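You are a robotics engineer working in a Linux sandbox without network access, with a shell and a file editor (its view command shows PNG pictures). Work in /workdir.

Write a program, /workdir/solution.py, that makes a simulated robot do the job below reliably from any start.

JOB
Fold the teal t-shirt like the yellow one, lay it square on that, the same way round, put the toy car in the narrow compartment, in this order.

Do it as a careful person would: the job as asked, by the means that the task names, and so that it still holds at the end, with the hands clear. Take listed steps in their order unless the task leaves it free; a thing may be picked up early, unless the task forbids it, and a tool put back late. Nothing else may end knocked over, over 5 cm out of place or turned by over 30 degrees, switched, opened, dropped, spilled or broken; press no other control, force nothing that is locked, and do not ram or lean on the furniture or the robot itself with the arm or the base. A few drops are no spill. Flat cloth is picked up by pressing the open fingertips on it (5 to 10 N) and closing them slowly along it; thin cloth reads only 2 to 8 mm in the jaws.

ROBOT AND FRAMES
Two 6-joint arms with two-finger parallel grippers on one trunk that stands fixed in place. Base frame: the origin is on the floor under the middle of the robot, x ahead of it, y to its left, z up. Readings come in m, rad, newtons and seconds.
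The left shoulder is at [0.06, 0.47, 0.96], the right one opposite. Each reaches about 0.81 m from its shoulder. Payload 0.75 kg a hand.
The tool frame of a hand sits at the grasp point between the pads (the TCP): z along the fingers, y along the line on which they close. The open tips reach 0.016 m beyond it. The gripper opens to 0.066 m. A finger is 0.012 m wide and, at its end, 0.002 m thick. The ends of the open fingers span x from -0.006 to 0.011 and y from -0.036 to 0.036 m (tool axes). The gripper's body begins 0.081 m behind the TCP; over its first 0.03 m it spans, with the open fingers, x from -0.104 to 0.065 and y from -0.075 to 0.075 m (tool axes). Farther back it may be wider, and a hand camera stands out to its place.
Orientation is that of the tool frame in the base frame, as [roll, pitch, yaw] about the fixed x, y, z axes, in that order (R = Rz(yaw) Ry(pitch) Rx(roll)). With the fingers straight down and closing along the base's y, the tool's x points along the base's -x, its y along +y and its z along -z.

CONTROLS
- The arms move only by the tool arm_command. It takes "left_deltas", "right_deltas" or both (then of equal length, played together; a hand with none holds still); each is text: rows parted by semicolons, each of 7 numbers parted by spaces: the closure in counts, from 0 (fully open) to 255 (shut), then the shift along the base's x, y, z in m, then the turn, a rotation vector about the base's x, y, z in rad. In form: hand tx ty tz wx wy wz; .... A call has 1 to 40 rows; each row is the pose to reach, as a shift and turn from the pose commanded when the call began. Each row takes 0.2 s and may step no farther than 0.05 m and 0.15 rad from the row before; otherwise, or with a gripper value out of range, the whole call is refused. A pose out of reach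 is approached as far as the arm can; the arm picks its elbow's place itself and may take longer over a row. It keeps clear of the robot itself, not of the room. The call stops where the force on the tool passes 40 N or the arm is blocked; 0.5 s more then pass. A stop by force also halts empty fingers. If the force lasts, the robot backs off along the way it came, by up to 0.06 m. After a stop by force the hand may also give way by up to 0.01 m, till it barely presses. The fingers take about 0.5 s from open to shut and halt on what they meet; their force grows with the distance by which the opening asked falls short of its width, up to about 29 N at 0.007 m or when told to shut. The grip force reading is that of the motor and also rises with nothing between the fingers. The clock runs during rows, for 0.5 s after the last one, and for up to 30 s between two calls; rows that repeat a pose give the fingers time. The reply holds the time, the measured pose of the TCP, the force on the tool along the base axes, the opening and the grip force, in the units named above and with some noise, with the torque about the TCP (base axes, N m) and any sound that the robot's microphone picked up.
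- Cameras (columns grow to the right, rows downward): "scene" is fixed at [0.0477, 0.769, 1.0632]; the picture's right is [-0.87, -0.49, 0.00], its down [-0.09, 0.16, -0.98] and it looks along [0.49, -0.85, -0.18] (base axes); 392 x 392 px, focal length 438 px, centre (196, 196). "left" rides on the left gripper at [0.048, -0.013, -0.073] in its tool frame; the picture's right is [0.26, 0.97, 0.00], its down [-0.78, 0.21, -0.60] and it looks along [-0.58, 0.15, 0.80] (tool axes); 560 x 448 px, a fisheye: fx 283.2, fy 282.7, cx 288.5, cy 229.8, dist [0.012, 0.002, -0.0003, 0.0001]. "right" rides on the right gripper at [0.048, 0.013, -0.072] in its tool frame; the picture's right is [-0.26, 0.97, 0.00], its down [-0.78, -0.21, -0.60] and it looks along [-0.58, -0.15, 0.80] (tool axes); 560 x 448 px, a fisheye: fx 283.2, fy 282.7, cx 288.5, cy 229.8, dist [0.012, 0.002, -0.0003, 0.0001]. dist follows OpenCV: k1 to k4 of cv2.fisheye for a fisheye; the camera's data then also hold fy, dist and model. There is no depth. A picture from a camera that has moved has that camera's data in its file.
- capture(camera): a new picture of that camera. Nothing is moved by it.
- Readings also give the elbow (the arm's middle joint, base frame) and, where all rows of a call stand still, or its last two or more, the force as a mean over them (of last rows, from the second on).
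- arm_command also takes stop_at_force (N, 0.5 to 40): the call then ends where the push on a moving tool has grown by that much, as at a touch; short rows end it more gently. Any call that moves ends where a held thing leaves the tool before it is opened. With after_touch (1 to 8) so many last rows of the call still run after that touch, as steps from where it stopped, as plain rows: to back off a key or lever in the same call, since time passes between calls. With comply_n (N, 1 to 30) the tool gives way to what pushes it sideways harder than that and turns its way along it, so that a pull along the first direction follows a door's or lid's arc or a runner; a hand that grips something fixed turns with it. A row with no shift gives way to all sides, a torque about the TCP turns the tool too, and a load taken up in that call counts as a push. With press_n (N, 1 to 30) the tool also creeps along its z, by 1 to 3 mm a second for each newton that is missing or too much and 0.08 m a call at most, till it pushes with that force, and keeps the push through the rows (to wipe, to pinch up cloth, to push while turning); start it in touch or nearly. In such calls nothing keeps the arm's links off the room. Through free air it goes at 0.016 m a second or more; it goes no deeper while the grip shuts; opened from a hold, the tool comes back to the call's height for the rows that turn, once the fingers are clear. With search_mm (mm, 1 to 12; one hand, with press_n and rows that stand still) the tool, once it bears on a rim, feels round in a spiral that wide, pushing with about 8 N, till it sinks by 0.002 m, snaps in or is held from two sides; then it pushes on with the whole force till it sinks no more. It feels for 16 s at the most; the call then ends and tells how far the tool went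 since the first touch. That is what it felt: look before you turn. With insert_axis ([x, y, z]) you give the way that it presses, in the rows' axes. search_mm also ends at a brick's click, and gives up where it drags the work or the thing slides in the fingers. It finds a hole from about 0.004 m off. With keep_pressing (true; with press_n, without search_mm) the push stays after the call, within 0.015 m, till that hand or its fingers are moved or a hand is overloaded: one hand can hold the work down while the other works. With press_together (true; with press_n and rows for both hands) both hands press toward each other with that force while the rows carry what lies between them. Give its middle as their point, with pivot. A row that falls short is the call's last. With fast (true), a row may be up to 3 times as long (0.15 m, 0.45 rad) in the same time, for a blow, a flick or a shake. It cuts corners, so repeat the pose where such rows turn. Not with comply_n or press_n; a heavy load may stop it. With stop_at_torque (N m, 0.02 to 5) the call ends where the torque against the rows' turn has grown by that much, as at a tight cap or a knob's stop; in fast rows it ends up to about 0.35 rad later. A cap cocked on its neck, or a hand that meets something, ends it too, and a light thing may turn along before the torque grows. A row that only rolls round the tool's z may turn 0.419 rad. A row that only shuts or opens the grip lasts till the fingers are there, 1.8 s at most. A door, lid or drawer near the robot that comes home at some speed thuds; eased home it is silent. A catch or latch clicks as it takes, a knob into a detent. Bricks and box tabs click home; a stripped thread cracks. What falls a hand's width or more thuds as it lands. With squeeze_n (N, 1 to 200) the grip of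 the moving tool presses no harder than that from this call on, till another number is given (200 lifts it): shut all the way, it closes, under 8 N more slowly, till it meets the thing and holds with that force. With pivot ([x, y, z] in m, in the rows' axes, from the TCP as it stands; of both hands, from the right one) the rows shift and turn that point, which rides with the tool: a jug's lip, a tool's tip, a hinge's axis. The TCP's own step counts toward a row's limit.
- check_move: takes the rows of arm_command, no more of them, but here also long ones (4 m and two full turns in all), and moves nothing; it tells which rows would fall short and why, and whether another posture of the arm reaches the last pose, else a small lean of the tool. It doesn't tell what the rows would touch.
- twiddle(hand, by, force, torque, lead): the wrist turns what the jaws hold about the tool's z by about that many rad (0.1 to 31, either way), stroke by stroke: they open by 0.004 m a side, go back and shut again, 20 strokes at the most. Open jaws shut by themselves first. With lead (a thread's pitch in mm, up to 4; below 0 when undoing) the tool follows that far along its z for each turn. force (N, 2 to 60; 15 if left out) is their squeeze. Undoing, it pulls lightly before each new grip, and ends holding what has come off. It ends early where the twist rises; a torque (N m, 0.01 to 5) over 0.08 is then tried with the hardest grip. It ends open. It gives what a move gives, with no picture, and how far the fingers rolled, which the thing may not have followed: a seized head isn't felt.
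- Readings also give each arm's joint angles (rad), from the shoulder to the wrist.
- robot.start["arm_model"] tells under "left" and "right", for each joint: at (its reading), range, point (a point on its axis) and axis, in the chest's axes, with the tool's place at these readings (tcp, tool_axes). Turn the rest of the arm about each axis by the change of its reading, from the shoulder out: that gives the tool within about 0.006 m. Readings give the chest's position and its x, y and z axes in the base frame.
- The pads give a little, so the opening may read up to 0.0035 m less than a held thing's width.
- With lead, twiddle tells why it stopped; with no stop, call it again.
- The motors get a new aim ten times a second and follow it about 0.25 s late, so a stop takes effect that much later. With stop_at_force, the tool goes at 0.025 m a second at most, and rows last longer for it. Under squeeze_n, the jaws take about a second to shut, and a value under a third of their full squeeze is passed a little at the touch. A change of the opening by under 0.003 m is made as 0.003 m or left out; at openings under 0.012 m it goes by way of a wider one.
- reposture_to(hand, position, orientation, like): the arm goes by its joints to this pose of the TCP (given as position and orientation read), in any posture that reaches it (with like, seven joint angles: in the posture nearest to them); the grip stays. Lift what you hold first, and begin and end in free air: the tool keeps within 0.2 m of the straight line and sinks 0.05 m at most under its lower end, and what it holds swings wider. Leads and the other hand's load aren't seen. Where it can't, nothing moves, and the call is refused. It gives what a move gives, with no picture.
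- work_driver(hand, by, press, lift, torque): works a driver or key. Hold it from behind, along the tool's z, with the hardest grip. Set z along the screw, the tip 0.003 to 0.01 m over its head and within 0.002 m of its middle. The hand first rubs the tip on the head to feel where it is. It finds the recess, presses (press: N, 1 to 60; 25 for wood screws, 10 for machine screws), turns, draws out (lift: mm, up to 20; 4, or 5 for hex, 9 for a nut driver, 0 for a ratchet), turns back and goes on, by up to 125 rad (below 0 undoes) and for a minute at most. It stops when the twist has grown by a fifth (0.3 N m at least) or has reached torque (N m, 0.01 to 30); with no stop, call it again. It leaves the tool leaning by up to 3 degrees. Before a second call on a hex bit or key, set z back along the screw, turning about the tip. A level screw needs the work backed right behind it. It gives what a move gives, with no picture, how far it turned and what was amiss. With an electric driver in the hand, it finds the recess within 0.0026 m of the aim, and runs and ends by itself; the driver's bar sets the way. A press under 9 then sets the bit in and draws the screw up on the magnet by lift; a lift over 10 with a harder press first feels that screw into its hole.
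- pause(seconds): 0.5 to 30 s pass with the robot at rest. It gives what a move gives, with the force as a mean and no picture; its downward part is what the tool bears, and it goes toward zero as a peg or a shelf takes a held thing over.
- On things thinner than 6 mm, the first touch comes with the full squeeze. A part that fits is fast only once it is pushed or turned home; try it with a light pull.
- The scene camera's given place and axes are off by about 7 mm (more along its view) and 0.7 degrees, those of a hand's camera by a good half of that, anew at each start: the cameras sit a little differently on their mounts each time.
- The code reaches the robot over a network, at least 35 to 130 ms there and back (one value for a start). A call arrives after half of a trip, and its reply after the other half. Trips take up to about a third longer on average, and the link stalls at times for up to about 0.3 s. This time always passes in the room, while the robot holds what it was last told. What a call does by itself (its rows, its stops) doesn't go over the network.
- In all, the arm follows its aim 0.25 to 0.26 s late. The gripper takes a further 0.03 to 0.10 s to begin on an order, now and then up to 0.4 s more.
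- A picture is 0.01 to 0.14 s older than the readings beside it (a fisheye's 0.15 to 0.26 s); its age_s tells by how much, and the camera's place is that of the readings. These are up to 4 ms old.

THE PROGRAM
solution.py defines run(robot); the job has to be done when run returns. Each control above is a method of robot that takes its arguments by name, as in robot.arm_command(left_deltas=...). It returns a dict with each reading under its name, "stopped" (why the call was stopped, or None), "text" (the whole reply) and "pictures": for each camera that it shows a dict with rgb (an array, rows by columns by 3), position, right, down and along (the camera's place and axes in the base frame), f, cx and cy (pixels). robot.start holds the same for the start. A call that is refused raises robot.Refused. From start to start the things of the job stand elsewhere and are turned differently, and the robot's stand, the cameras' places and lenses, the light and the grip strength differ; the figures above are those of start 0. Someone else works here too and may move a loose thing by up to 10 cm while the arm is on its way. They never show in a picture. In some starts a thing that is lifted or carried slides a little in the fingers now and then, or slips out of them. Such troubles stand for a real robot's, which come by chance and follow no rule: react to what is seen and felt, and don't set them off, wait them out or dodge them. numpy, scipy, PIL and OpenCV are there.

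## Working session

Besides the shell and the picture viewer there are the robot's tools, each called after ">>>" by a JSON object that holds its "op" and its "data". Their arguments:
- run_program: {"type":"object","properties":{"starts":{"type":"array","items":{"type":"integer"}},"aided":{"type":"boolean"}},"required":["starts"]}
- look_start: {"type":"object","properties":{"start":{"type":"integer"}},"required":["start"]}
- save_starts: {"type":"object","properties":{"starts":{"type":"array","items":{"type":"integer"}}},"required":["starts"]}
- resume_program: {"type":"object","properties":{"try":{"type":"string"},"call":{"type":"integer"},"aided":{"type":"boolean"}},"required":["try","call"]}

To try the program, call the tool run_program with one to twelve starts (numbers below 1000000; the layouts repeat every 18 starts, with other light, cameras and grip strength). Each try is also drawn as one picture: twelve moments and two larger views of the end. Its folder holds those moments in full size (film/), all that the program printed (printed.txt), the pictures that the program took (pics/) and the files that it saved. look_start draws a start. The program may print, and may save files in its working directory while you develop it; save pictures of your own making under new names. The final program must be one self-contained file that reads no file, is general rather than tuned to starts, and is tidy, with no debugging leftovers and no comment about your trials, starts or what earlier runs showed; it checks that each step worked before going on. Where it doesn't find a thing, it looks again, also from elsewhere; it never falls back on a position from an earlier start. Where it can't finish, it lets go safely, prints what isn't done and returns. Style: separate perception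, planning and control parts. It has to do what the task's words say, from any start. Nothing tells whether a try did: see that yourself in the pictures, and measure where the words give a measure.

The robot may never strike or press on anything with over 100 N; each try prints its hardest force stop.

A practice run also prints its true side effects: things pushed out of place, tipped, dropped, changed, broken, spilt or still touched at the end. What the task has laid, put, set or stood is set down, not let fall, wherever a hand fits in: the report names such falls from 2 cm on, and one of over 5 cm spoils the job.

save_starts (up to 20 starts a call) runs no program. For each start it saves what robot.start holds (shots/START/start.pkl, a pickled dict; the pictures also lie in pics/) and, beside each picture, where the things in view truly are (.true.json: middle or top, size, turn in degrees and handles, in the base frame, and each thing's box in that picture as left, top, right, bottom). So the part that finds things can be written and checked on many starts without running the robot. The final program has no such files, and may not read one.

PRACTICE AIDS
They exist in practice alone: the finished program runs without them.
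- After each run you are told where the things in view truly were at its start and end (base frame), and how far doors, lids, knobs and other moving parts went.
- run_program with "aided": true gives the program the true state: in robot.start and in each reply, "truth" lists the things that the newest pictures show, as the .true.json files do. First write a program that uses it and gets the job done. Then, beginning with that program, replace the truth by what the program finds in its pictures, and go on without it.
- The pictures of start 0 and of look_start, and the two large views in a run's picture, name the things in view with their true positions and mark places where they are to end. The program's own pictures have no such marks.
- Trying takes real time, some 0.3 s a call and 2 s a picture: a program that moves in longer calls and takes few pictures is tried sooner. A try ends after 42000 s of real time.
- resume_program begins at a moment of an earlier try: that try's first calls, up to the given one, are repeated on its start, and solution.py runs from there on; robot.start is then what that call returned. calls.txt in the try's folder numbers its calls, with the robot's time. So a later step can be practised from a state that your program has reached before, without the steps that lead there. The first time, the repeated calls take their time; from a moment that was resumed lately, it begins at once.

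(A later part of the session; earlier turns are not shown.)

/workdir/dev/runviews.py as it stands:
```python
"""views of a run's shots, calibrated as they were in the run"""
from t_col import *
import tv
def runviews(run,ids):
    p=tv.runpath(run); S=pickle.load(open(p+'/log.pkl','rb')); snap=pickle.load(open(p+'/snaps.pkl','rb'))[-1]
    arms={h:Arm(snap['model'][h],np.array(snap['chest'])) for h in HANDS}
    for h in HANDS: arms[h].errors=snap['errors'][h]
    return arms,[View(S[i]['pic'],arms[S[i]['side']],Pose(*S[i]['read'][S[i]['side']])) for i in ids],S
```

View /workdir/dev/t.png

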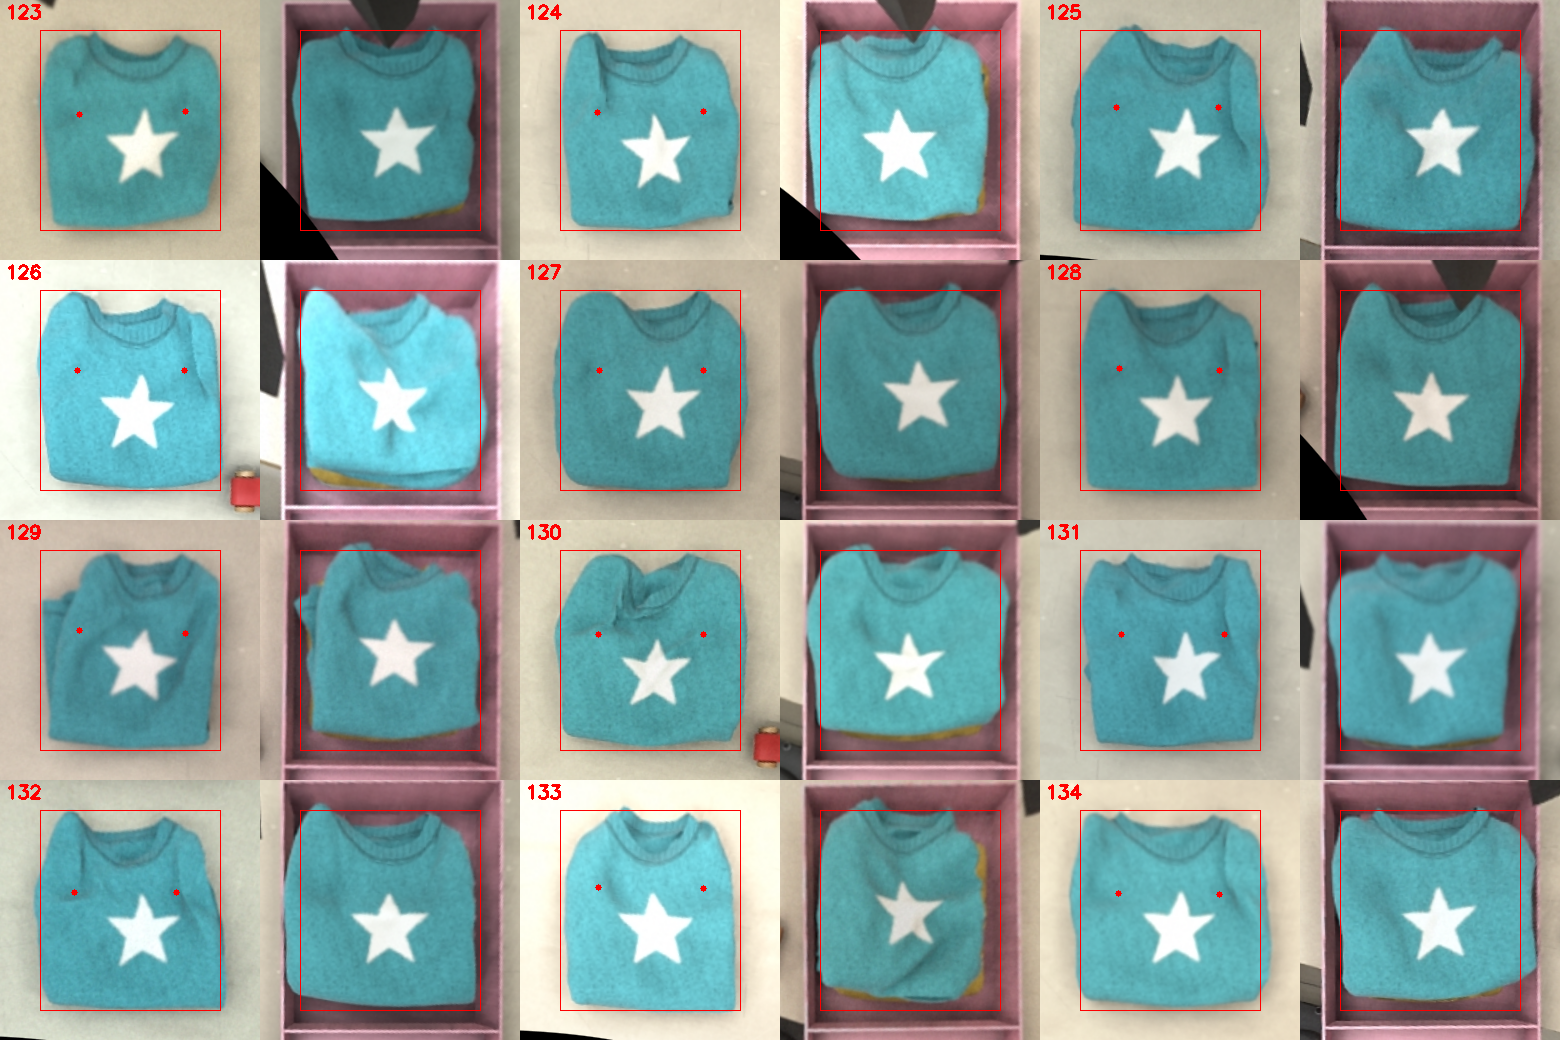

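```bash
cd /workdir/dev; grep -E "STEP|SCOOP|PRINT|packet_fault" ../runs/062_start133/log.txt | cut -c1-150; for s in 126 133; do echo; grep -B8 "NOTE SCOOP" ../runs/062_start$s/log.txt | sed -n 11,19p | cut -c1-170; done; python3 t_cr.py 062_
```

```text
NOTE STEP survey after call 2 t=2.4 real=2
NOTE STEP spread after call 34 t=31.4 real=111
NOTE STEP fold_side after call 67 t=115.3 real=1148
NOTE STEP fold_across after call 88 t=159.5 real=1673
NOTE STEP fold_across after call 99 t=182.5 real=1846
NOTE SCOOP {'left': (0.0044, [0.391, 0.208, 0.744]), 'right': (0.0056, [0.372, 0.112, 0.748])}
NOTE STEP lay_on_pile after call 112 t=210.8 real=2180
NOTE packet_fault None size=[0.184 0.171] star=[-0.025 -0.007] out=0.002 creases=0
NOTE STEP lay_on_pile after call 148 t=268.1 real=2229
NOTE packet_fault None size=[0.185 0.171] star=[-0.026 -0.006] out=0.001 creases=0
NOTE SCOOP {'left': (0.0304, [0.489, 0.21, 0.871]), 'right': (0.0296, [0.484, 0.039, 0.875])}
NOTE PRINT Trouble in lay_on_pile: the cloth's edge was not caught
NOTE STEP lay_on_pile after call 174 t=307.0 real=2391
NOTE packet_fault None size=[0.184 0.17 ] star=[-0.028 -0.002] out=0.004 creases=0
NOTE SCOOP {'left': (0.0084, [0.487, 0.187, 0.747]), 'right': (0.008, [0.489, 0.081, 0.749])}
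NOTE STEP check_pile after call 196 t=346.5 real=2715
NOTE packet_fault None size=[0.199 0.183] star=[-0.018 -0.017] out=0.006 creases=193
NOTE PRINT The shirt is folded anew: it does not lie square on the yellow one
NOTE STEP spread after call 209 t=364.0 real=2728
NOTE STEP fetch after call 215 t=370.4 real=2734
NOTE STEP spread after call 228 t=393.8 real=2856
NOTE PRINT Trouble in spread: the shirt has not come to lie open
NOTE STEP spread after call 317 t=529.2 real=3329
NOTE PRINT Trouble in spread: the shirt has not come to lie open
NOTE STEP spread after call 369 t=621.4 real=3696
NOTE PRINT Trouble in spread: the shirt has not come to lie open
NOTE STEP spread after call 406 t=686.2 real=3977
NOTE PRINT Trouble in spread: the shirt has not come to lie open
NOTE STEP spread after call 443 t=752.1 real=4193
NOTE STEP fold_side after call 479 t=824.8 real=4459
NOTE STEP fold_side after call 500 t=870.5 real=4635
NOTE STEP fold_across after call 525 t=913.3 real=4863
NOTE STEP fold_across after call 536 t=936.3 real=4931
NOTE SCOOP {'left': (0.0048, [0.396, 0.206, 0.745]), 'right': (0.0036, [0.381, 0.115, 0.747])}
NOTE STEP lay_on_pile after call 549 t=965.3 real=5097
NOTE packet_fault None size=[0.197 0.171] star=[-0.017 -0.01 ] out=0.003 creases=0
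NOTE STEP lay_on_pile after call 585 t=1022.1 real=5142
NOTE packet_fault None size=[0.197 0.171] star=[-0.019 -0.01 ] out=0.004 creases=0
NOTE SCOOP {'left': (0.03, [0.493, 0.217, 0.872]), 'right': (0.03, [0.481, 0.051, 0.873])}
NOTE PRINT Trouble in lay_on_pile: the cloth's edge was not caught
NOTE STEP lay_on_pile after call 611 t=1061.9 real=5241
NOTE packet_fault None size=[0.201 0.168] star=[-0.02  -0.006] out=0.001 creases=0
NOTE SCOOP {'left': (0.01, [0.498, 0.195, 0.748]), 'right': (0.0056, [0.505, 0.09, 0.75])}
NOTE STEP check_pile after call 633 t=1103.6 real=5463
NOTE packet_fault None size=[0.193 0.164] star=[-0.013 -0.008] out=0.001 creases=86
NOTE STEP put_box_back after call 646 t=1121.5 real=5476
NOTE STEP stow_car after call 664 t=1148.5 real=5535
NOTE STEP stow_car after call 683 t=1176.1 real=5568
NOTE STEP tidy_up after call 692 t=1185.9 real=5576
NOTE STEP put_box_back after call 692 t=1185.9 real=5576
NOTE PRINT undone []

  #174 t=322.4 (2206s) scoop left tip=[0.5037 0.2109 0.7881] e=[-2.5 -0.9 -2.5] eR=[ 0.   0.4 -0. ] w=0.066 m=0.59 F=[3.7, 0.3, 4.3]
  #174 t=322.4 (2206s) scoop right tip=[0.5109 0.0416 0.7866] e=[-2.5 -1.4 -4.8] eR=[-0.6  0.3  0. ] w=0.0656 m=0.28 F=[-2.4, -2.4, 4.1]
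  #175 t=324.2 (2210s) move left tip=[0.5058 0.2082 0.761 ] e=[-0.3  0.4  2.4] eR=[ 0.1 -0.   0.1] w=0.0659 m=0.51 F=[-16.4, 8.6, 14.7]
  #175 t=324.2 (2210s) move right tip=[0.5134 0.0482 0.7647] e=[0.1 1.2 5.4] eR=[0.  0.1 0. ] w=0.0657 m=0.22 F=[-13.3, -14.3, 12.5]
  #176 t=326.0 (2230s) move left tip=[0.5107 0.1677 0.7612] e=[ 4.5  7.8 -1.8] eR=[ 0.5 -0.5  0.7] w=0.066 m=0.48 F=[-9.5, 8.3, 6.2]
  #176 t=326.0 (2230s) move right tip=[0.5164 0.0912 0.7656] e=[ 3.1 -3.7 -1.2] eR=[-0.3 -0.1 -0.5] w=0.0657 m=0.07 F=[-15.2, -20.7, 5.5]
  #177 t=328.5 (2289s) _logged_scoop left tip=[0.5024 0.1802 0.7491] e=[ 0.5 -3.8  1.5] eR=[-0.4  0.   0.5] w=0.0085 m=0.47 F=[7.6, -7.0, 0.2]
  #177 t=328.5 (2289s) _logged_scoop right tip=[0.5017 0.0731 0.7485] e=[-0.3 -0.9 -2.1] eR=[-0.   0.4 -0.3] w=0.0043 m=0.11 F=[14.3, 17.7, -1.6]
NOTE SCOOP {'left': (0.0085, [0.502, 0.18, 0.749]), 'right': (0.0043, [0.502, 0.073, 0.748])}

  #165 t=293.6 (2272s) move left tip=[0.5    0.156  0.7597] e=[ 1.5  2.9 -2.1] eR=[0.3 0.2 0.1] w=0.066 m=0.50 F=[-11.7, 7.3, 7.0]
  #165 t=293.6 (2272s) move right tip=[0.5098 0.0851 0.763 ] e=[ 2.3 -3.5 -2. ] eR=[-0.3 -0.1 -0.5] w=0.0656 m=0.09 F=[-17.9, -21.3, 6.7]
  #166 t=296.1 (2323s) _logged_scoop left tip=[0.4956 0.1758 0.7477] e=[ 1.6 -1.3  1.3] eR=[-0.5 -0.   0.3] w=0.0084 m=0.48 F=[12.5, -6.9, -0.7]
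  #166 t=296.1 (2323s) _logged_scoop right tip=[0.4955 0.0658 0.746 ] e=[-0.1 -1.4 -3.7] eR=[-0.4  0.4 -0.3] w=0.0032 m=0.12 F=[9.0, 9.6, -0.9]
  #167 t=297.6 (2356s) scoop left tip=[0.4931 0.1691 0.7488] e=[-2.4  0.1 -4.6] eR=[ 0.5  0.6 -0.1] w=0.0304 m=0.49 F=[-2.5, 2.9, 0.8]
  #167 t=297.6 (2356s) scoop right tip=[0.499  0.0748 0.7521] e=[-1.6 -1.4 -6.2] eR=[-0.2  0.5 -0.1] w=0.03 m=0.14 F=[-16.2, -18.4, 5.2]
  #168 t=300.0 (2387s) move left tip=[0.4888 0.2104 0.8712] e=[ 0.5  3.5 -8.1] eR=[0.6 0.5 0.4] w=0.0304 m=0.53 F=[-2.1, 0.4, -7.9]
  #168 t=300.0 (2387s) move right tip=[0.4835 0.0392 0.8753] e=[ 1.7 -3.3 -8.9] eR=[-0.6  0.3 -0.7] w=0.0296 m=0.20 F=[-0.4, -1.1, -7.1]
NOTE SCOOP {'left': (0.0304, [0.489, 0.21, 0.871]), 'right': (0.0296, [0.484, 0.039, 0.875])}
062_start133 check_pile  it does not lie square on the yellow one ['None size=[0.199 0.183] star=[-0.018 -0.017] out=0.006 creases=193'] ["NOTE SCOOP {'left': (0.0084, [0.487, 0.187, 0.747]), 'right': (0.008, [0.489, 0.081, 0.749])}"]
```

View /workdir/dev/t.png

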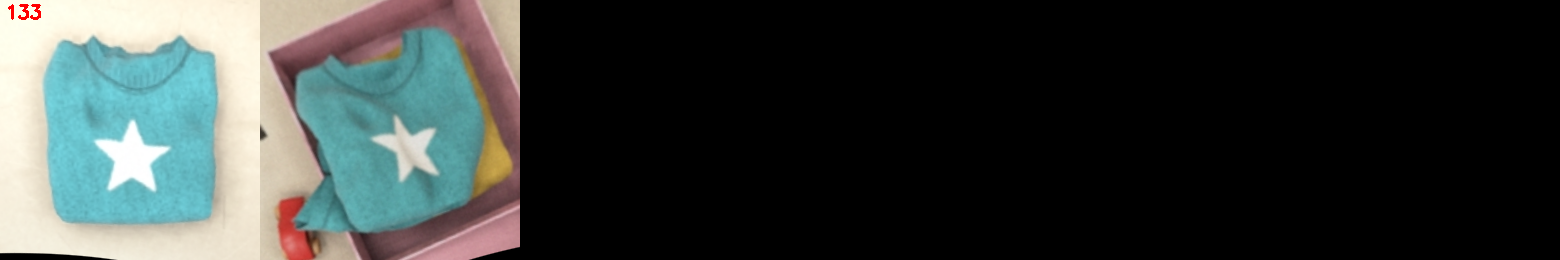

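```bash
cd /workdir && ls && ls dev | head -100 && ls runs | tail -30 && wc -l src/*.py && [ -d dev/src062 ] || cp -r src dev/src062
```

```text
cal
dev
pics
runs
shots
solution.py
src
start0
__pycache__
b56.sh
b59.sh
b60.sh
b61.sh
ba.py
base.py
benches.pkl
build.sh
chk.py
crop.py
dry.py
ed.py
exp1.py
fric.py
g.sh
h.py
last.sh
layouts.py
lies
lines.py
m0.png
m12.png
m6.png
montage.py
ms.png
mv.py
necks0.pkl
necks1.pkl
ov.py
packets.py
packs.pkl
pairs
pick.py
queue.txt
raw.py
runviews.py
show.py
sol.py
src055
src056
src059
src060
src061
src_old
steps.py
steps2.py
steps3.py
steps4.py
t.png
t1.png
t_b.py
t_ba.py
t_bias.py
t_cal.py
t_car.py
t_col.py
t_cr.py
t_end.py
t_hem.py
t_kin.py
t_lies.py
t_lies2.py
t_m.py
t_m2.py
t_neck.py
t_neck2.py
t_neck3.py
t_nk.py
t_o.py
t_os.py
t_pack.py
t_pack2.py
t_pack3.py
t_pair.py
t_park.py
t_plan.py
t_r.py
t_r2.py
t_span.py
t_strip.py
t_tab.py
t_th.py
t_w.py
t_w2.py
t_x.py
t_y.py
t_z.py
tail.py
top.py
tv.py
u.png
v.sh
viz.py
060_start106
060_start107
060_start108
060_start109
060_start110
060_start99
061_start111
061_start112
061_start113
061_start114
061_start115
061_start116
061_start117
061_start118
061_start119
061_start120
061_start121
061_start122
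062_start123
062_start124
062_start125
062_start126
062_start127
062_start128
062_start129
062_start130
062_start131
062_start132
062_start133
062_start134
  204 src/a_geometry.py
  195 src/b1_calibration.py
  231 src/b2_things.py
  181 src/b3_shirt.py
  449 src/c_planning.py
  267 src/d_control.py
  444 src/e_task.py
 1971 total
```

```bash
cd /workdir && cat src/e_task.py
```

```text
# =====================================================================================
# The job
# =====================================================================================

MOST_STEPS = 40
VIEWPOINTS = ((-25, 0.0, -0.05), (20, 0.0, 0.04), (-55, 0.05, -0.12), (0, 0.12, 0.08), (-10, -0.08, 0.0))
FOLDING, LAYING, STOWING = "fold the t-shirt", "lay it on the yellow one", "put the car in the compartment"


class Job:
    """The steps of the job. Each looks first, checks what the last one left, and names the next."""

    def __init__(self, robot):
        self.robot = robot
        self.hands = Hands(robot)
        self.arms = self.hands.arms
        self.undone = [FOLDING, LAYING, STOWING]
        self.bench = self.room = self.box = self.pile = self.compartment = self.car = self.heap = None
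        self.home = None            # where the box stood when it was first moved
        self.shirt_place = None
        self.collar = None          # the heading of the collar on the shirt that is being folded
        self.loose_end = None       # the heading in which a good corner to lift it by is to be sought
        self.way_back = {}          # for each hand, how to put back what it holds
        self.back_is_up = False
        self.surveys = self.liftings = self.failed_liftings = self.turnings = self.foldings = self.troubles = 0

    def work(self, step, most=MOST_STEPS):
        """Go from step to step; one that fails is taken again, a few times."""
        self.troubles = 0
        for _ in range(most):
            try:
                if self.hands.adrift:
                    self.hands.rest()
                step, self.troubles = step(), 0
            except (Failure, ValueError, self.robot.Refused) as trouble:
                print(f"Trouble in {step.__name__}: {trouble}")
                self.let_go()
                self.troubles += step != self.spread
            if self.troubles > 2 and step in (self.fold_side, self.fold_across):
                step, self.troubles = self.start_again("it cannot be taken as it lies"), 0
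            if step is None or self.troubles > 5:
                return

    # ---------------------------------------------------------------- looking

    def views_of(self, place, height):
        """Ever more pictures of a place, from several sides."""
        hand = "left" if place[1] > self.bench.right else "right"
        views, side = [], SIDES[hand]
        self.hands.make_room_for(hand)
        for yaw, ahead, across in VIEWPOINTS:
            pose = viewing(self.arms[hand], place + [ahead, across * side], height, rad(yaw) * side)
            self.hands.travel(FULL_OPENING, **{hand: pose})
            views += self.hands.look(hand)
            yield views

    def look_at_shirt(self, level=0.004, height=0.45, enough=None):
        """Find the shirt; looks on till all of it is seen, or as much as is `enough`."""
        shirt = None
        for views in self.views_of(self.shirt_place, height):
            shirt = find_shirt(views, level)
            if shirt and (enough(shirt) if enough else shirt.whole and len(views) > 1):
                break
        if shirt is None:
            self.heap = None
            self.shirt_place = self.box.centre if self.shirt_place[1] > 0 else hanging_place(self.bench)
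            raise Failure("the teal shirt is not seen")
        self.heap = shirt.block(0.0)._replace(top=TABLE_Z + 2 * PACKET_HEIGHT)
        self.shirt_place = self.heap.centre
        return shirt

    def look_at_box(self):
        """Find the box again, and with it what it holds; gives the pictures."""
        for views in self.views_of(self.box.centre, 0.42):
            box = find_box(views, self.pile) if len(views) > 1 else None
            if box and dist(box.size, self.box.size) < 0.015:
                self.box_is_at(box._replace(size=self.box.size))
                return views
        raise Failure("the box is not seen")

    def box_is_at(self, box):
        self.pile, self.compartment = self.pile.carried(self.box, box), self.compartment.carried(self.box, box)
        self.box = box

    def floor_at(self, place):
        """The height of what a thing at this place would rest on."""
        if self.box.distance(place) > 0:
            return 0.0
        if self.compartment.distance(place) < 0.003:
            return COMPARTMENT_FLOOR
        return PILE_HEIGHT + PACKET_HEIGHT * (LAYING not in self.undone)

    def car_in(self, views):
        """The car in these pictures, on the table or in the box."""
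        for floor in (0.0, COMPARTMENT_FLOOR, self.floor_at(self.pile.centre)):
            car = find_car(views, floor)
            if car and self.floor_at(car.centre) == floor:
                return car
        return None

    def look_at_car(self):
        """Find the car where it was last, else anywhere on the table."""
        places = [np.array([self.bench.near + ahead, y]) for ahead in (0.15, 0.42) for y in (-0.4, -0.1, 0.2)]
        for place in [self.car.centre] + places:
            for views in itertools.islice(self.views_of(place, 0.33), 2):
                car = self.car_in(views[-1:])
                if car:
                    self.car = car
                    return
        raise Failure("the car is not seen")

    # ---------------------------------------------------------------- getting ready

    def survey(self):
        hands, views = self.hands, []
        shift = np.array([(0.0, 0.0, 0.0), (0.03, -0.05, 0.02), (-0.02, 0.04, 0.01)])[self.surveys % 3]
        self.surveys += 1
        for poses in survey_poses(shift):
            hands.travel(**poses)
            views += hands.look(*HANDS)
        table = calibrate(views, list(self.arms.values()))
        self.bench = bench_on(table)
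        hands.aim = {h: hands.pose(h) for h in HANDS}
        self.pile, self.car = find_pile(views), find_car(views)
        self.box = self.pile and find_box(views, self.pile)
        shirt = find_shirt(views, 0.004)
        if not (self.box and self.car and shirt):
            raise Failure("not all things of the job are seen")
        self.shirt_place = shirt.block(0.0).centre
        self.compartment = find_compartment(views, self.box, self.pile)
        self.room = Room(views, table, [self.box, self.car, shirt.block(0.0)])
        return self.spread

    def make_way(self, needed, wanted=()):
        """Take the car off the blocks that are needed, if may be to a place off those wanted later, too."""
        for _ in range(5):
            self.look_at_car()
            parking = parking_place(self.arms, self.bench, self.room, self.box, [*needed, *wanted], self.car)
            if min(block.distance(self.car.outline()).min() for block in needed) > 0.016:
                return
            if dist(self.car.centre, parking.centre) < 0.012:
                return
            self.carry_car(parking)
        raise Failure("the car stays in the way")

    def clear_bench(self):
        """Move the box and the car out of the space that folding takes; tells whether any was in it."""
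        space, aside = folding_space(self.bench), box_off_the_bench(self.bench, self.home or self.box)
        box_in_it = self.box.offset(aside) > 0.03
        if box_in_it:
            self.make_way(passing(self.box, aside), [space])
            self.move_box(aside, 0.015)
        car_in_it = space.distance(self.car.outline()).min() < 0
        if car_in_it:
            self.make_way([space], [self.box])
        return box_in_it or car_in_it

    # ---------------------------------------------------------------- folding

    def spread(self):
        """Lift the shirt by a sleeve, take its lowest corner, and lay it out with one side folded over."""
        hands, left = self.hands, self.arms["left"]
        self.undone = [FOLDING, LAYING, STOWING]
        shirt = self.look_at_shirt()
        if self.box.distance(shirt.outline).min() < 0 or self.shirt_place[1] < self.bench.right:
            return self.fetch
        if self.clear_bench():
            shirt = self.look_at_shirt()
        corner = corner_to_lift(left, shirt, self.bench, self.loose_end, self.failed_liftings)
        if corner is None:
            return self.fetch
        self.liftings, self.failed_liftings = self.liftings + 1, self.failed_liftings + 1
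        hands.travel(FULL_OPENING, right=round_the_hanging_end(self.arms["right"], hanging_place(self.bench))[0])
        hands.pinch("left", lambda extra: corner_pinch(left, corner, 0.012 + extra), 0.03)
        self.loose_end = self.heap = None
        hands.move(0.04, left=hoisting(left, hands.aim["left"], self.bench))
        span = self.take_hanging_end()
        hands.move(**diagonal_lay(self.arms, self.bench, span, EASY_LAY_X if self.liftings == 1 else FARTHEST_LAY_X))
        hands.release(["left"], 0.03)
        self.failed_liftings, self.turnings, self.loose_end = 0, 0, rad(-100 if self.liftings % 3 else 0)
        self.shirt_place = np.array([self.bench.near + 0.15, self.bench.right + 0.2])
        shirt = self.look_at_shirt(enough=lambda shirt: shirt.star is not None or len(shirt.views) > 1)
        lie = fit_pattern(shirt, OPEN_TOP)
        if lie.fit < 0.7 or dist(lie.table(HEM_CORNER), hands.pose("right").tip[:2]) > 0.09:
            raise Failure("the shirt has not come to lie open")
        return self.turn_over(shirt, lie)

    def take_hanging_end(self):
        """Take the hanging shirt's lowest end with the right hand; gives the length between the hands."""
        hands, arm, place, misses = self.hands, self.arms["right"], hanging_place(self.bench), 0
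        for _ in range(5):
            arc = round_the_hanging_end(arm, place)
            views = hands.look("right", wait=1.0)
            hands.move(0.04, 0.13, right=arc[1:])
            holder = hands.pose("left").tip
            ends = hanging_ends(views + hands.look("right"), holder)
            if not ends or dist(ends[0], holder) < 0.7 * HANGING_LENGTH:
                raise Failure("the shirt does not fall open")
            end = end_to_take(ends) + (0.008 * misses - 0.003) * UP
            if arm.radius(end) > LEVEL_REACH:
                place = within_level_reach(arm, place, end)
                hands.move(0.04, 0.13, right=round_the_hanging_end(arm, place)[1::-1])
                hands.move(0.01, left=holding_up(self.arms["left"], place))
                continue
            swing = free_approach(arm, place, end, ends, misses)
            way_there, way_back = (arc[1::-1], arc[:1]) if swing > 0 else ([], arc[::-1])
            approach = taking_the_end(arm, end, arm.bearing(place) + swing, 0.008 + 0.006 * misses)
            hands.move(0.03, opening=0.055, right=way_there + approach)
            hands.set_opening(["right"], SHUT, 2)
            if hands.holding["right"]:
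                return dist(holder, end)
            hands.move(0.04, 0.13, FULL_OPENING, right=approach[:1] + way_back)
            misses += 1
        raise Failure("the shirt's hanging end was not caught")

    def turn_over(self, shirt, lie):
        """Take the shoulder above the hem corner that the right hand holds, and lay the shirt on its other face."""
        hands = self.hands
        hands.pinch("left", lambda extra: shoulder_pinch(self.arms["left"], shirt, lie, 0.012 + extra), 0.026)
        held = hands.held()
        if not 0.27 < dist(held["left"].tip, held["right"].tip) < 0.36:
            raise Failure("the hands do not hold the ends of one side")
        self.back_is_up, self.heap = shirt.star is not None, None
        ways, turning = curtain_lay(self.arms, self.bench, held)
        self.turnings += 1
        hands.move(0.033, **ways)
        hands.move(0.02, right=turning)
        hands.release(HANDS)
        self.collar, self.shirt_place = np.pi / 2, np.array([self.bench.near + 0.15, self.bench.right + 0.18])
        return self.fold_side

    def fetch(self):
        """Bring a shirt that lies in the box or off the bench back onto the bench."""
        hand = min(HANDS, key=lambda h: self.arms[h].radius(self.shirt_place))
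        shirt = self.look_at_shirt(self.floor_at(self.shirt_place) + 0.01)
        pose = fetching_pinch(self.arms[hand], shirt, self.loose_end, self.box, self.floor_at)
        self.hands.make_room_for(hand)
        self.hands.pinch(hand, lambda extra: raised(pose, -extra), 0.04)
        self.hands.move(**{hand: raised(pose, 0.07)})
        self.put_down(hand)
        return self.spread

    def start_again(self, fault):
        print("The shirt is folded anew:", fault)
        self.foldings += 1
        return self.spread

    def leeway(self):
        """By how much the checks on the folds are eased, so that the job does not go round for ever."""
        return 0.002 * max(self.foldings - 1, 0)

    def fold(self, ways):
        """Make a fold with both hands; should one lose its hold, the other lays the cloth back."""
        self.way_back = {h: raised(pose, 0.015) for h, pose in self.hands.held().items()}
        self.hands.move(0.025, 0.13, **ways)
        self.way_back = {}

    def fold_side(self):
        """Once the shirt lies smooth with its back up, fold the side that is still open over it."""
        shirt = self.look_at_shirt()
        lie = fit_pattern(shirt, OPEN_SIDE)
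        corner = shirt.corner_near(lie.table(HEM_CORNER))
        if lie.fit < 0.6 or abs(lie.angle) > rad(25) or corner is None or self.turnings > 5:
            return self.spread
        folded = np.median(folded_edge(shirt, lie))
        if lie.fit < 0.85 or abs(folded - 0.078) > 0.025 or shirt.star is not None or not self.back_is_up:
            self.take_hem(corner)
            return self.turn_over(shirt, lie)
        self.collar = lie.angle + np.pi / 2
        self.hands.pinch("left", lambda extra: sleeve_pinch(self.arms["left"], shirt, lie, 0.013 + extra), 0.023)
        self.take_hem(corner)
        crease = np.clip(STRIP_WIDTH - folded, 0.076, 0.089)
        self.fold(side_fold(self.arms, lie, self.hands.held(), crease))
        self.hands.release(HANDS)
        return self.fold_across

    def take_hem(self, corner):
        self.hands.pinch("right", lambda extra: hem_pinch(self.arms["right"], corner, 0.02 + extra), 0.03, TWO_LAYERS)

    def fold_across(self):
        """Turn the strip's collar toward the robot, then fold the collar half over the hem half."""
        shirt = self.look_at_shirt(0.008, 0.48)
        strip = shirt.block(self.collar)
        if np.abs(strip.size - (STRIP_LENGTH, STRIP_WIDTH)).max() > 0.035 + self.leeway():
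            return self.start_again("its sides are not folded in")
        if abs(wrap(strip.yaw - np.pi)) > rad(25):
            self.hands.drag("left", strip_swing(self.arms["left"], self.bench, strip))
            self.collar, self.loose_end, self.shirt_place = np.pi, rad(10), np.array([self.bench.near + 0.17, 0.13])
            return self.fold_across
        strip = strip.facing(0.0)
        self.hands.scoop(side_scoops(strip, shirt.sides(strip, FLIP_HOLD - strip.size[0] / 2), SQUARELY), 0.045)
        self.fold(collar_flip(self.arms, self.bench, strip, self.hands.held()))
        self.hands.withdraw(0.04)
        self.loose_end, self.shirt_place = rad(45), self.shirt_place - [0.06, 0.0]
        return self.lay_on_pile

    # ---------------------------------------------------------------- laying

    def lay_on_pile(self):
        """Bring the box within reach of both hands, and carry the folded shirt onto the yellow one."""
        shirt = self.look_at_shirt(0.018, 0.38)
        packet = shirt.block(0.0)
        if self.box.distance(packet.centre) < 0.05:
            return self.check_pile
        fault = packet_fault(shirt, packet, self.leeway() + 0.004)
        if fault:
            return self.start_again(fault)
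        self.undone = [LAYING, STOWING]
        views = self.look_at_box()
        self.pile = find_pile(views) or self.pile
        self.compartment = find_compartment(views, self.box, self.pile)
        scoops = side_scoops(packet, shirt.sides(packet, packet.size[0] / 2 - CARRY_HOLD), ASLANT)
        place = box_for_laying(self.arms, self.bench, self.room, self.box, self.pile, scoops)
        if place is not self.box:
            self.make_way(scooping_space(self.arms, packet, scoops) + passing(self.box, place, self.home or self.box))
            self.slide_box(place)
            return self.lay_on_pile
        depth = max(dist(scoops["left"][0], scoops["right"][0]) - CARRY_SPAN, 0.044) / 2
        self.hands.scoop(scoops, 0.064, depth, BOTH_HALVES if self.troubles < 2 else EMPTY_WIDTH)
        self.shirt_place = self.pile.centre
        self.hands.move(0.02, 0.08, **carrying(self.arms, packet, self.hands.held(), self.hands.width, self.pile))
        self.hands.withdraw(0.03)
        return self.check_pile

    def check_pile(self):
        shirt = self.look_at_shirt(PILE_HEIGHT + PACKET_HEIGHT, 0.42)
        fault = packet_fault(shirt, shirt.block(self.pile.yaw), self.leeway())
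        if fault:
            return self.start_again(fault)
        self.look_at_box()
        local = self.pile.local(shirt.outline)
        if np.abs(np.abs([local.min(0), local.max(0)]) - PACKET_SIZE / 2).max() > 0.023 + self.leeway():
            return self.start_again("it does not lie square on the yellow one")
        self.undone = [STOWING]
        return self.put_box_back

    # ---------------------------------------------------------------- the car and the box

    def put_box_back(self):
        if self.home:
            self.move_box(self.home, 0.018)
            self.home = None
        return self.stow_car

    def stow_car(self):
        """Put the car into the narrow compartment, till it is seen there."""
        self.look_at_box()
        self.look_at_car()
        if self.compartment.distance(self.car.centre) > 0:
            self.carry_car(self.car._replace(centre=self.compartment.centre, yaw=self.compartment.yaw + np.pi / 2))
            return self.stow_car
        self.undone = []
        return None

    def carry_car(self, goal):
        """Carry the car to its goal or, if no hand reaches both, to where the other hand can take it on."""
        hands, obstacles, place = self.hands, [self.box, self.heap], box_off_the_car(self.room, self.box, self.car)
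        if place is not self.box:
            self.slide_box(place)
            return
        able = [h for h in HANDS if self.arms[h].radius([self.car.centre, goal.centre]).max() < CAR_REACH]
        hand = min(able or HANDS, key=lambda h: self.arms[h].radius(self.car.centre))
        arm = self.arms[hand]
        goal = goal if able else handover_place(self.arms, self.bench, self.room, obstacles, self.car)
        goal = goal._replace(top=TABLE_Z + self.floor_at(goal.centre) + CAR_HEIGHT)
        hands.make_room_for(hand)
        hands.travel(FULL_OPENING, **{hand: raised(car_grip(arm, self.car), 0.11)})
        car = self.car_in(hands.look(hand))
        if car is None or dist(car.centre, self.car.centre) > 0.02:
            raise Failure("the car is no longer where it was")
        grip = car_grip(arm, car)
        higher = hands.grip_body(hand, grip, CAR_BODY[1])
        way = [raised(pose, higher) for pose in (grip, *car_way(arm, obstacles, car, goal))]
        self.way_back = {hand: way[-2::-1]}
        hands.move(0.022, **{hand: way[1:]})
        hands.move(0.012, **{hand: hands.corrected(hand, raised(car_grip(arm, goal), higher - 0.002))})
        hands.release([hand], hands.width[hand] + 0.006)
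        self.car, self.way_back = goal, {}

    def move_box(self, place, leeway):
        """Slide the box till it is seen to stand at this place."""
        for attempt in range(4):
            self.look_at_box()
            if self.box.offset(place) < leeway + 0.005 * attempt:
                return
            self.slide_box(place)
        raise Failure("the box does not come to its place")

    def slide_box(self, place):
        """Take the box by its end wall and slide it."""
        hands, arm = self.hands, self.arms["right"]
        hands.make_room_for("right")
        hands.travel(0.03, right=wall_grip(arm, self.box, 0.17))
        hands.move(0.018, right=wall_grip(arm, self.box, 0.047))
        hands.set_opening(["right"], SHUT, 3)
        self.way_back = {"right": []}
        if not hands.holding["right"]:
            raise Failure("the box's wall was not caught")
        self.home = self.home or self.box
        hands.move(0.02, 0.06, right=wall_grip(arm, place, 0.047, wall_twist(self.box, place)))
        hands.release(["right"], 0.03)
        self.way_back = {}
        self.box_is_at(place)

    # ---------------------------------------------------------------- ending

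    def let_go(self):
        """Set down what the hands hold, and send them to rest."""
        hands = self.hands
        holding = [h for h in HANDS if hands.holding[h]][:1]
        hands.holding = {h: False for h in HANDS}
        for action in (lambda: hands.release([h for h in HANDS if h not in holding], 0.04),
                       *2 * [lambda: [self.put_down(h) for h in holding if hands.opening[h] == SHUT], hands.rest]):
            try:
                action()
            except (Failure, self.robot.Refused) as trouble:
                print("Trouble in letting go:", trouble)
        self.way_back = {}

    def put_down(self, hand):
        """Put what this hand holds back where it was taken, else on the bench."""
        hands, pose = self.hands, self.hands.aim[hand]
        on_the_table = self.heap and self.heap.centre[0] > self.bench.near + 0.05
        if hand in self.way_back:
            hands.move(**{hand: self.way_back[hand]})
        elif on_the_table and pose.tip[2] < TABLE_Z + 0.06:
            hands.move(**{hand: Pose(np.maximum(pose.tip, [self.bench.near + 0.03, -1.0, 0.0]), pose.R)})
        else:
            self.shirt_place = hanging_place(self.bench)
            self.loose_end = self.arms[hand].bearing(self.shirt_place) + np.pi
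            hands.make_room_for(hand)
            hands.move(0.035, **{hand: setting_down(self.arms[hand], pose, self.bench)})
        hands.release([hand], max(hands.width[hand] + 0.006, 0.04), 0.14)

    def tidy_up(self):
        self.put_box_back()
        self.hands.rest()


def run(robot):
    job = Job(robot)
    job.work(job.survey)
    job.work(job.tidy_up, 3)
    print("Not done: " + ", ".join(job.undone) if job.undone else "The job is done.")
```

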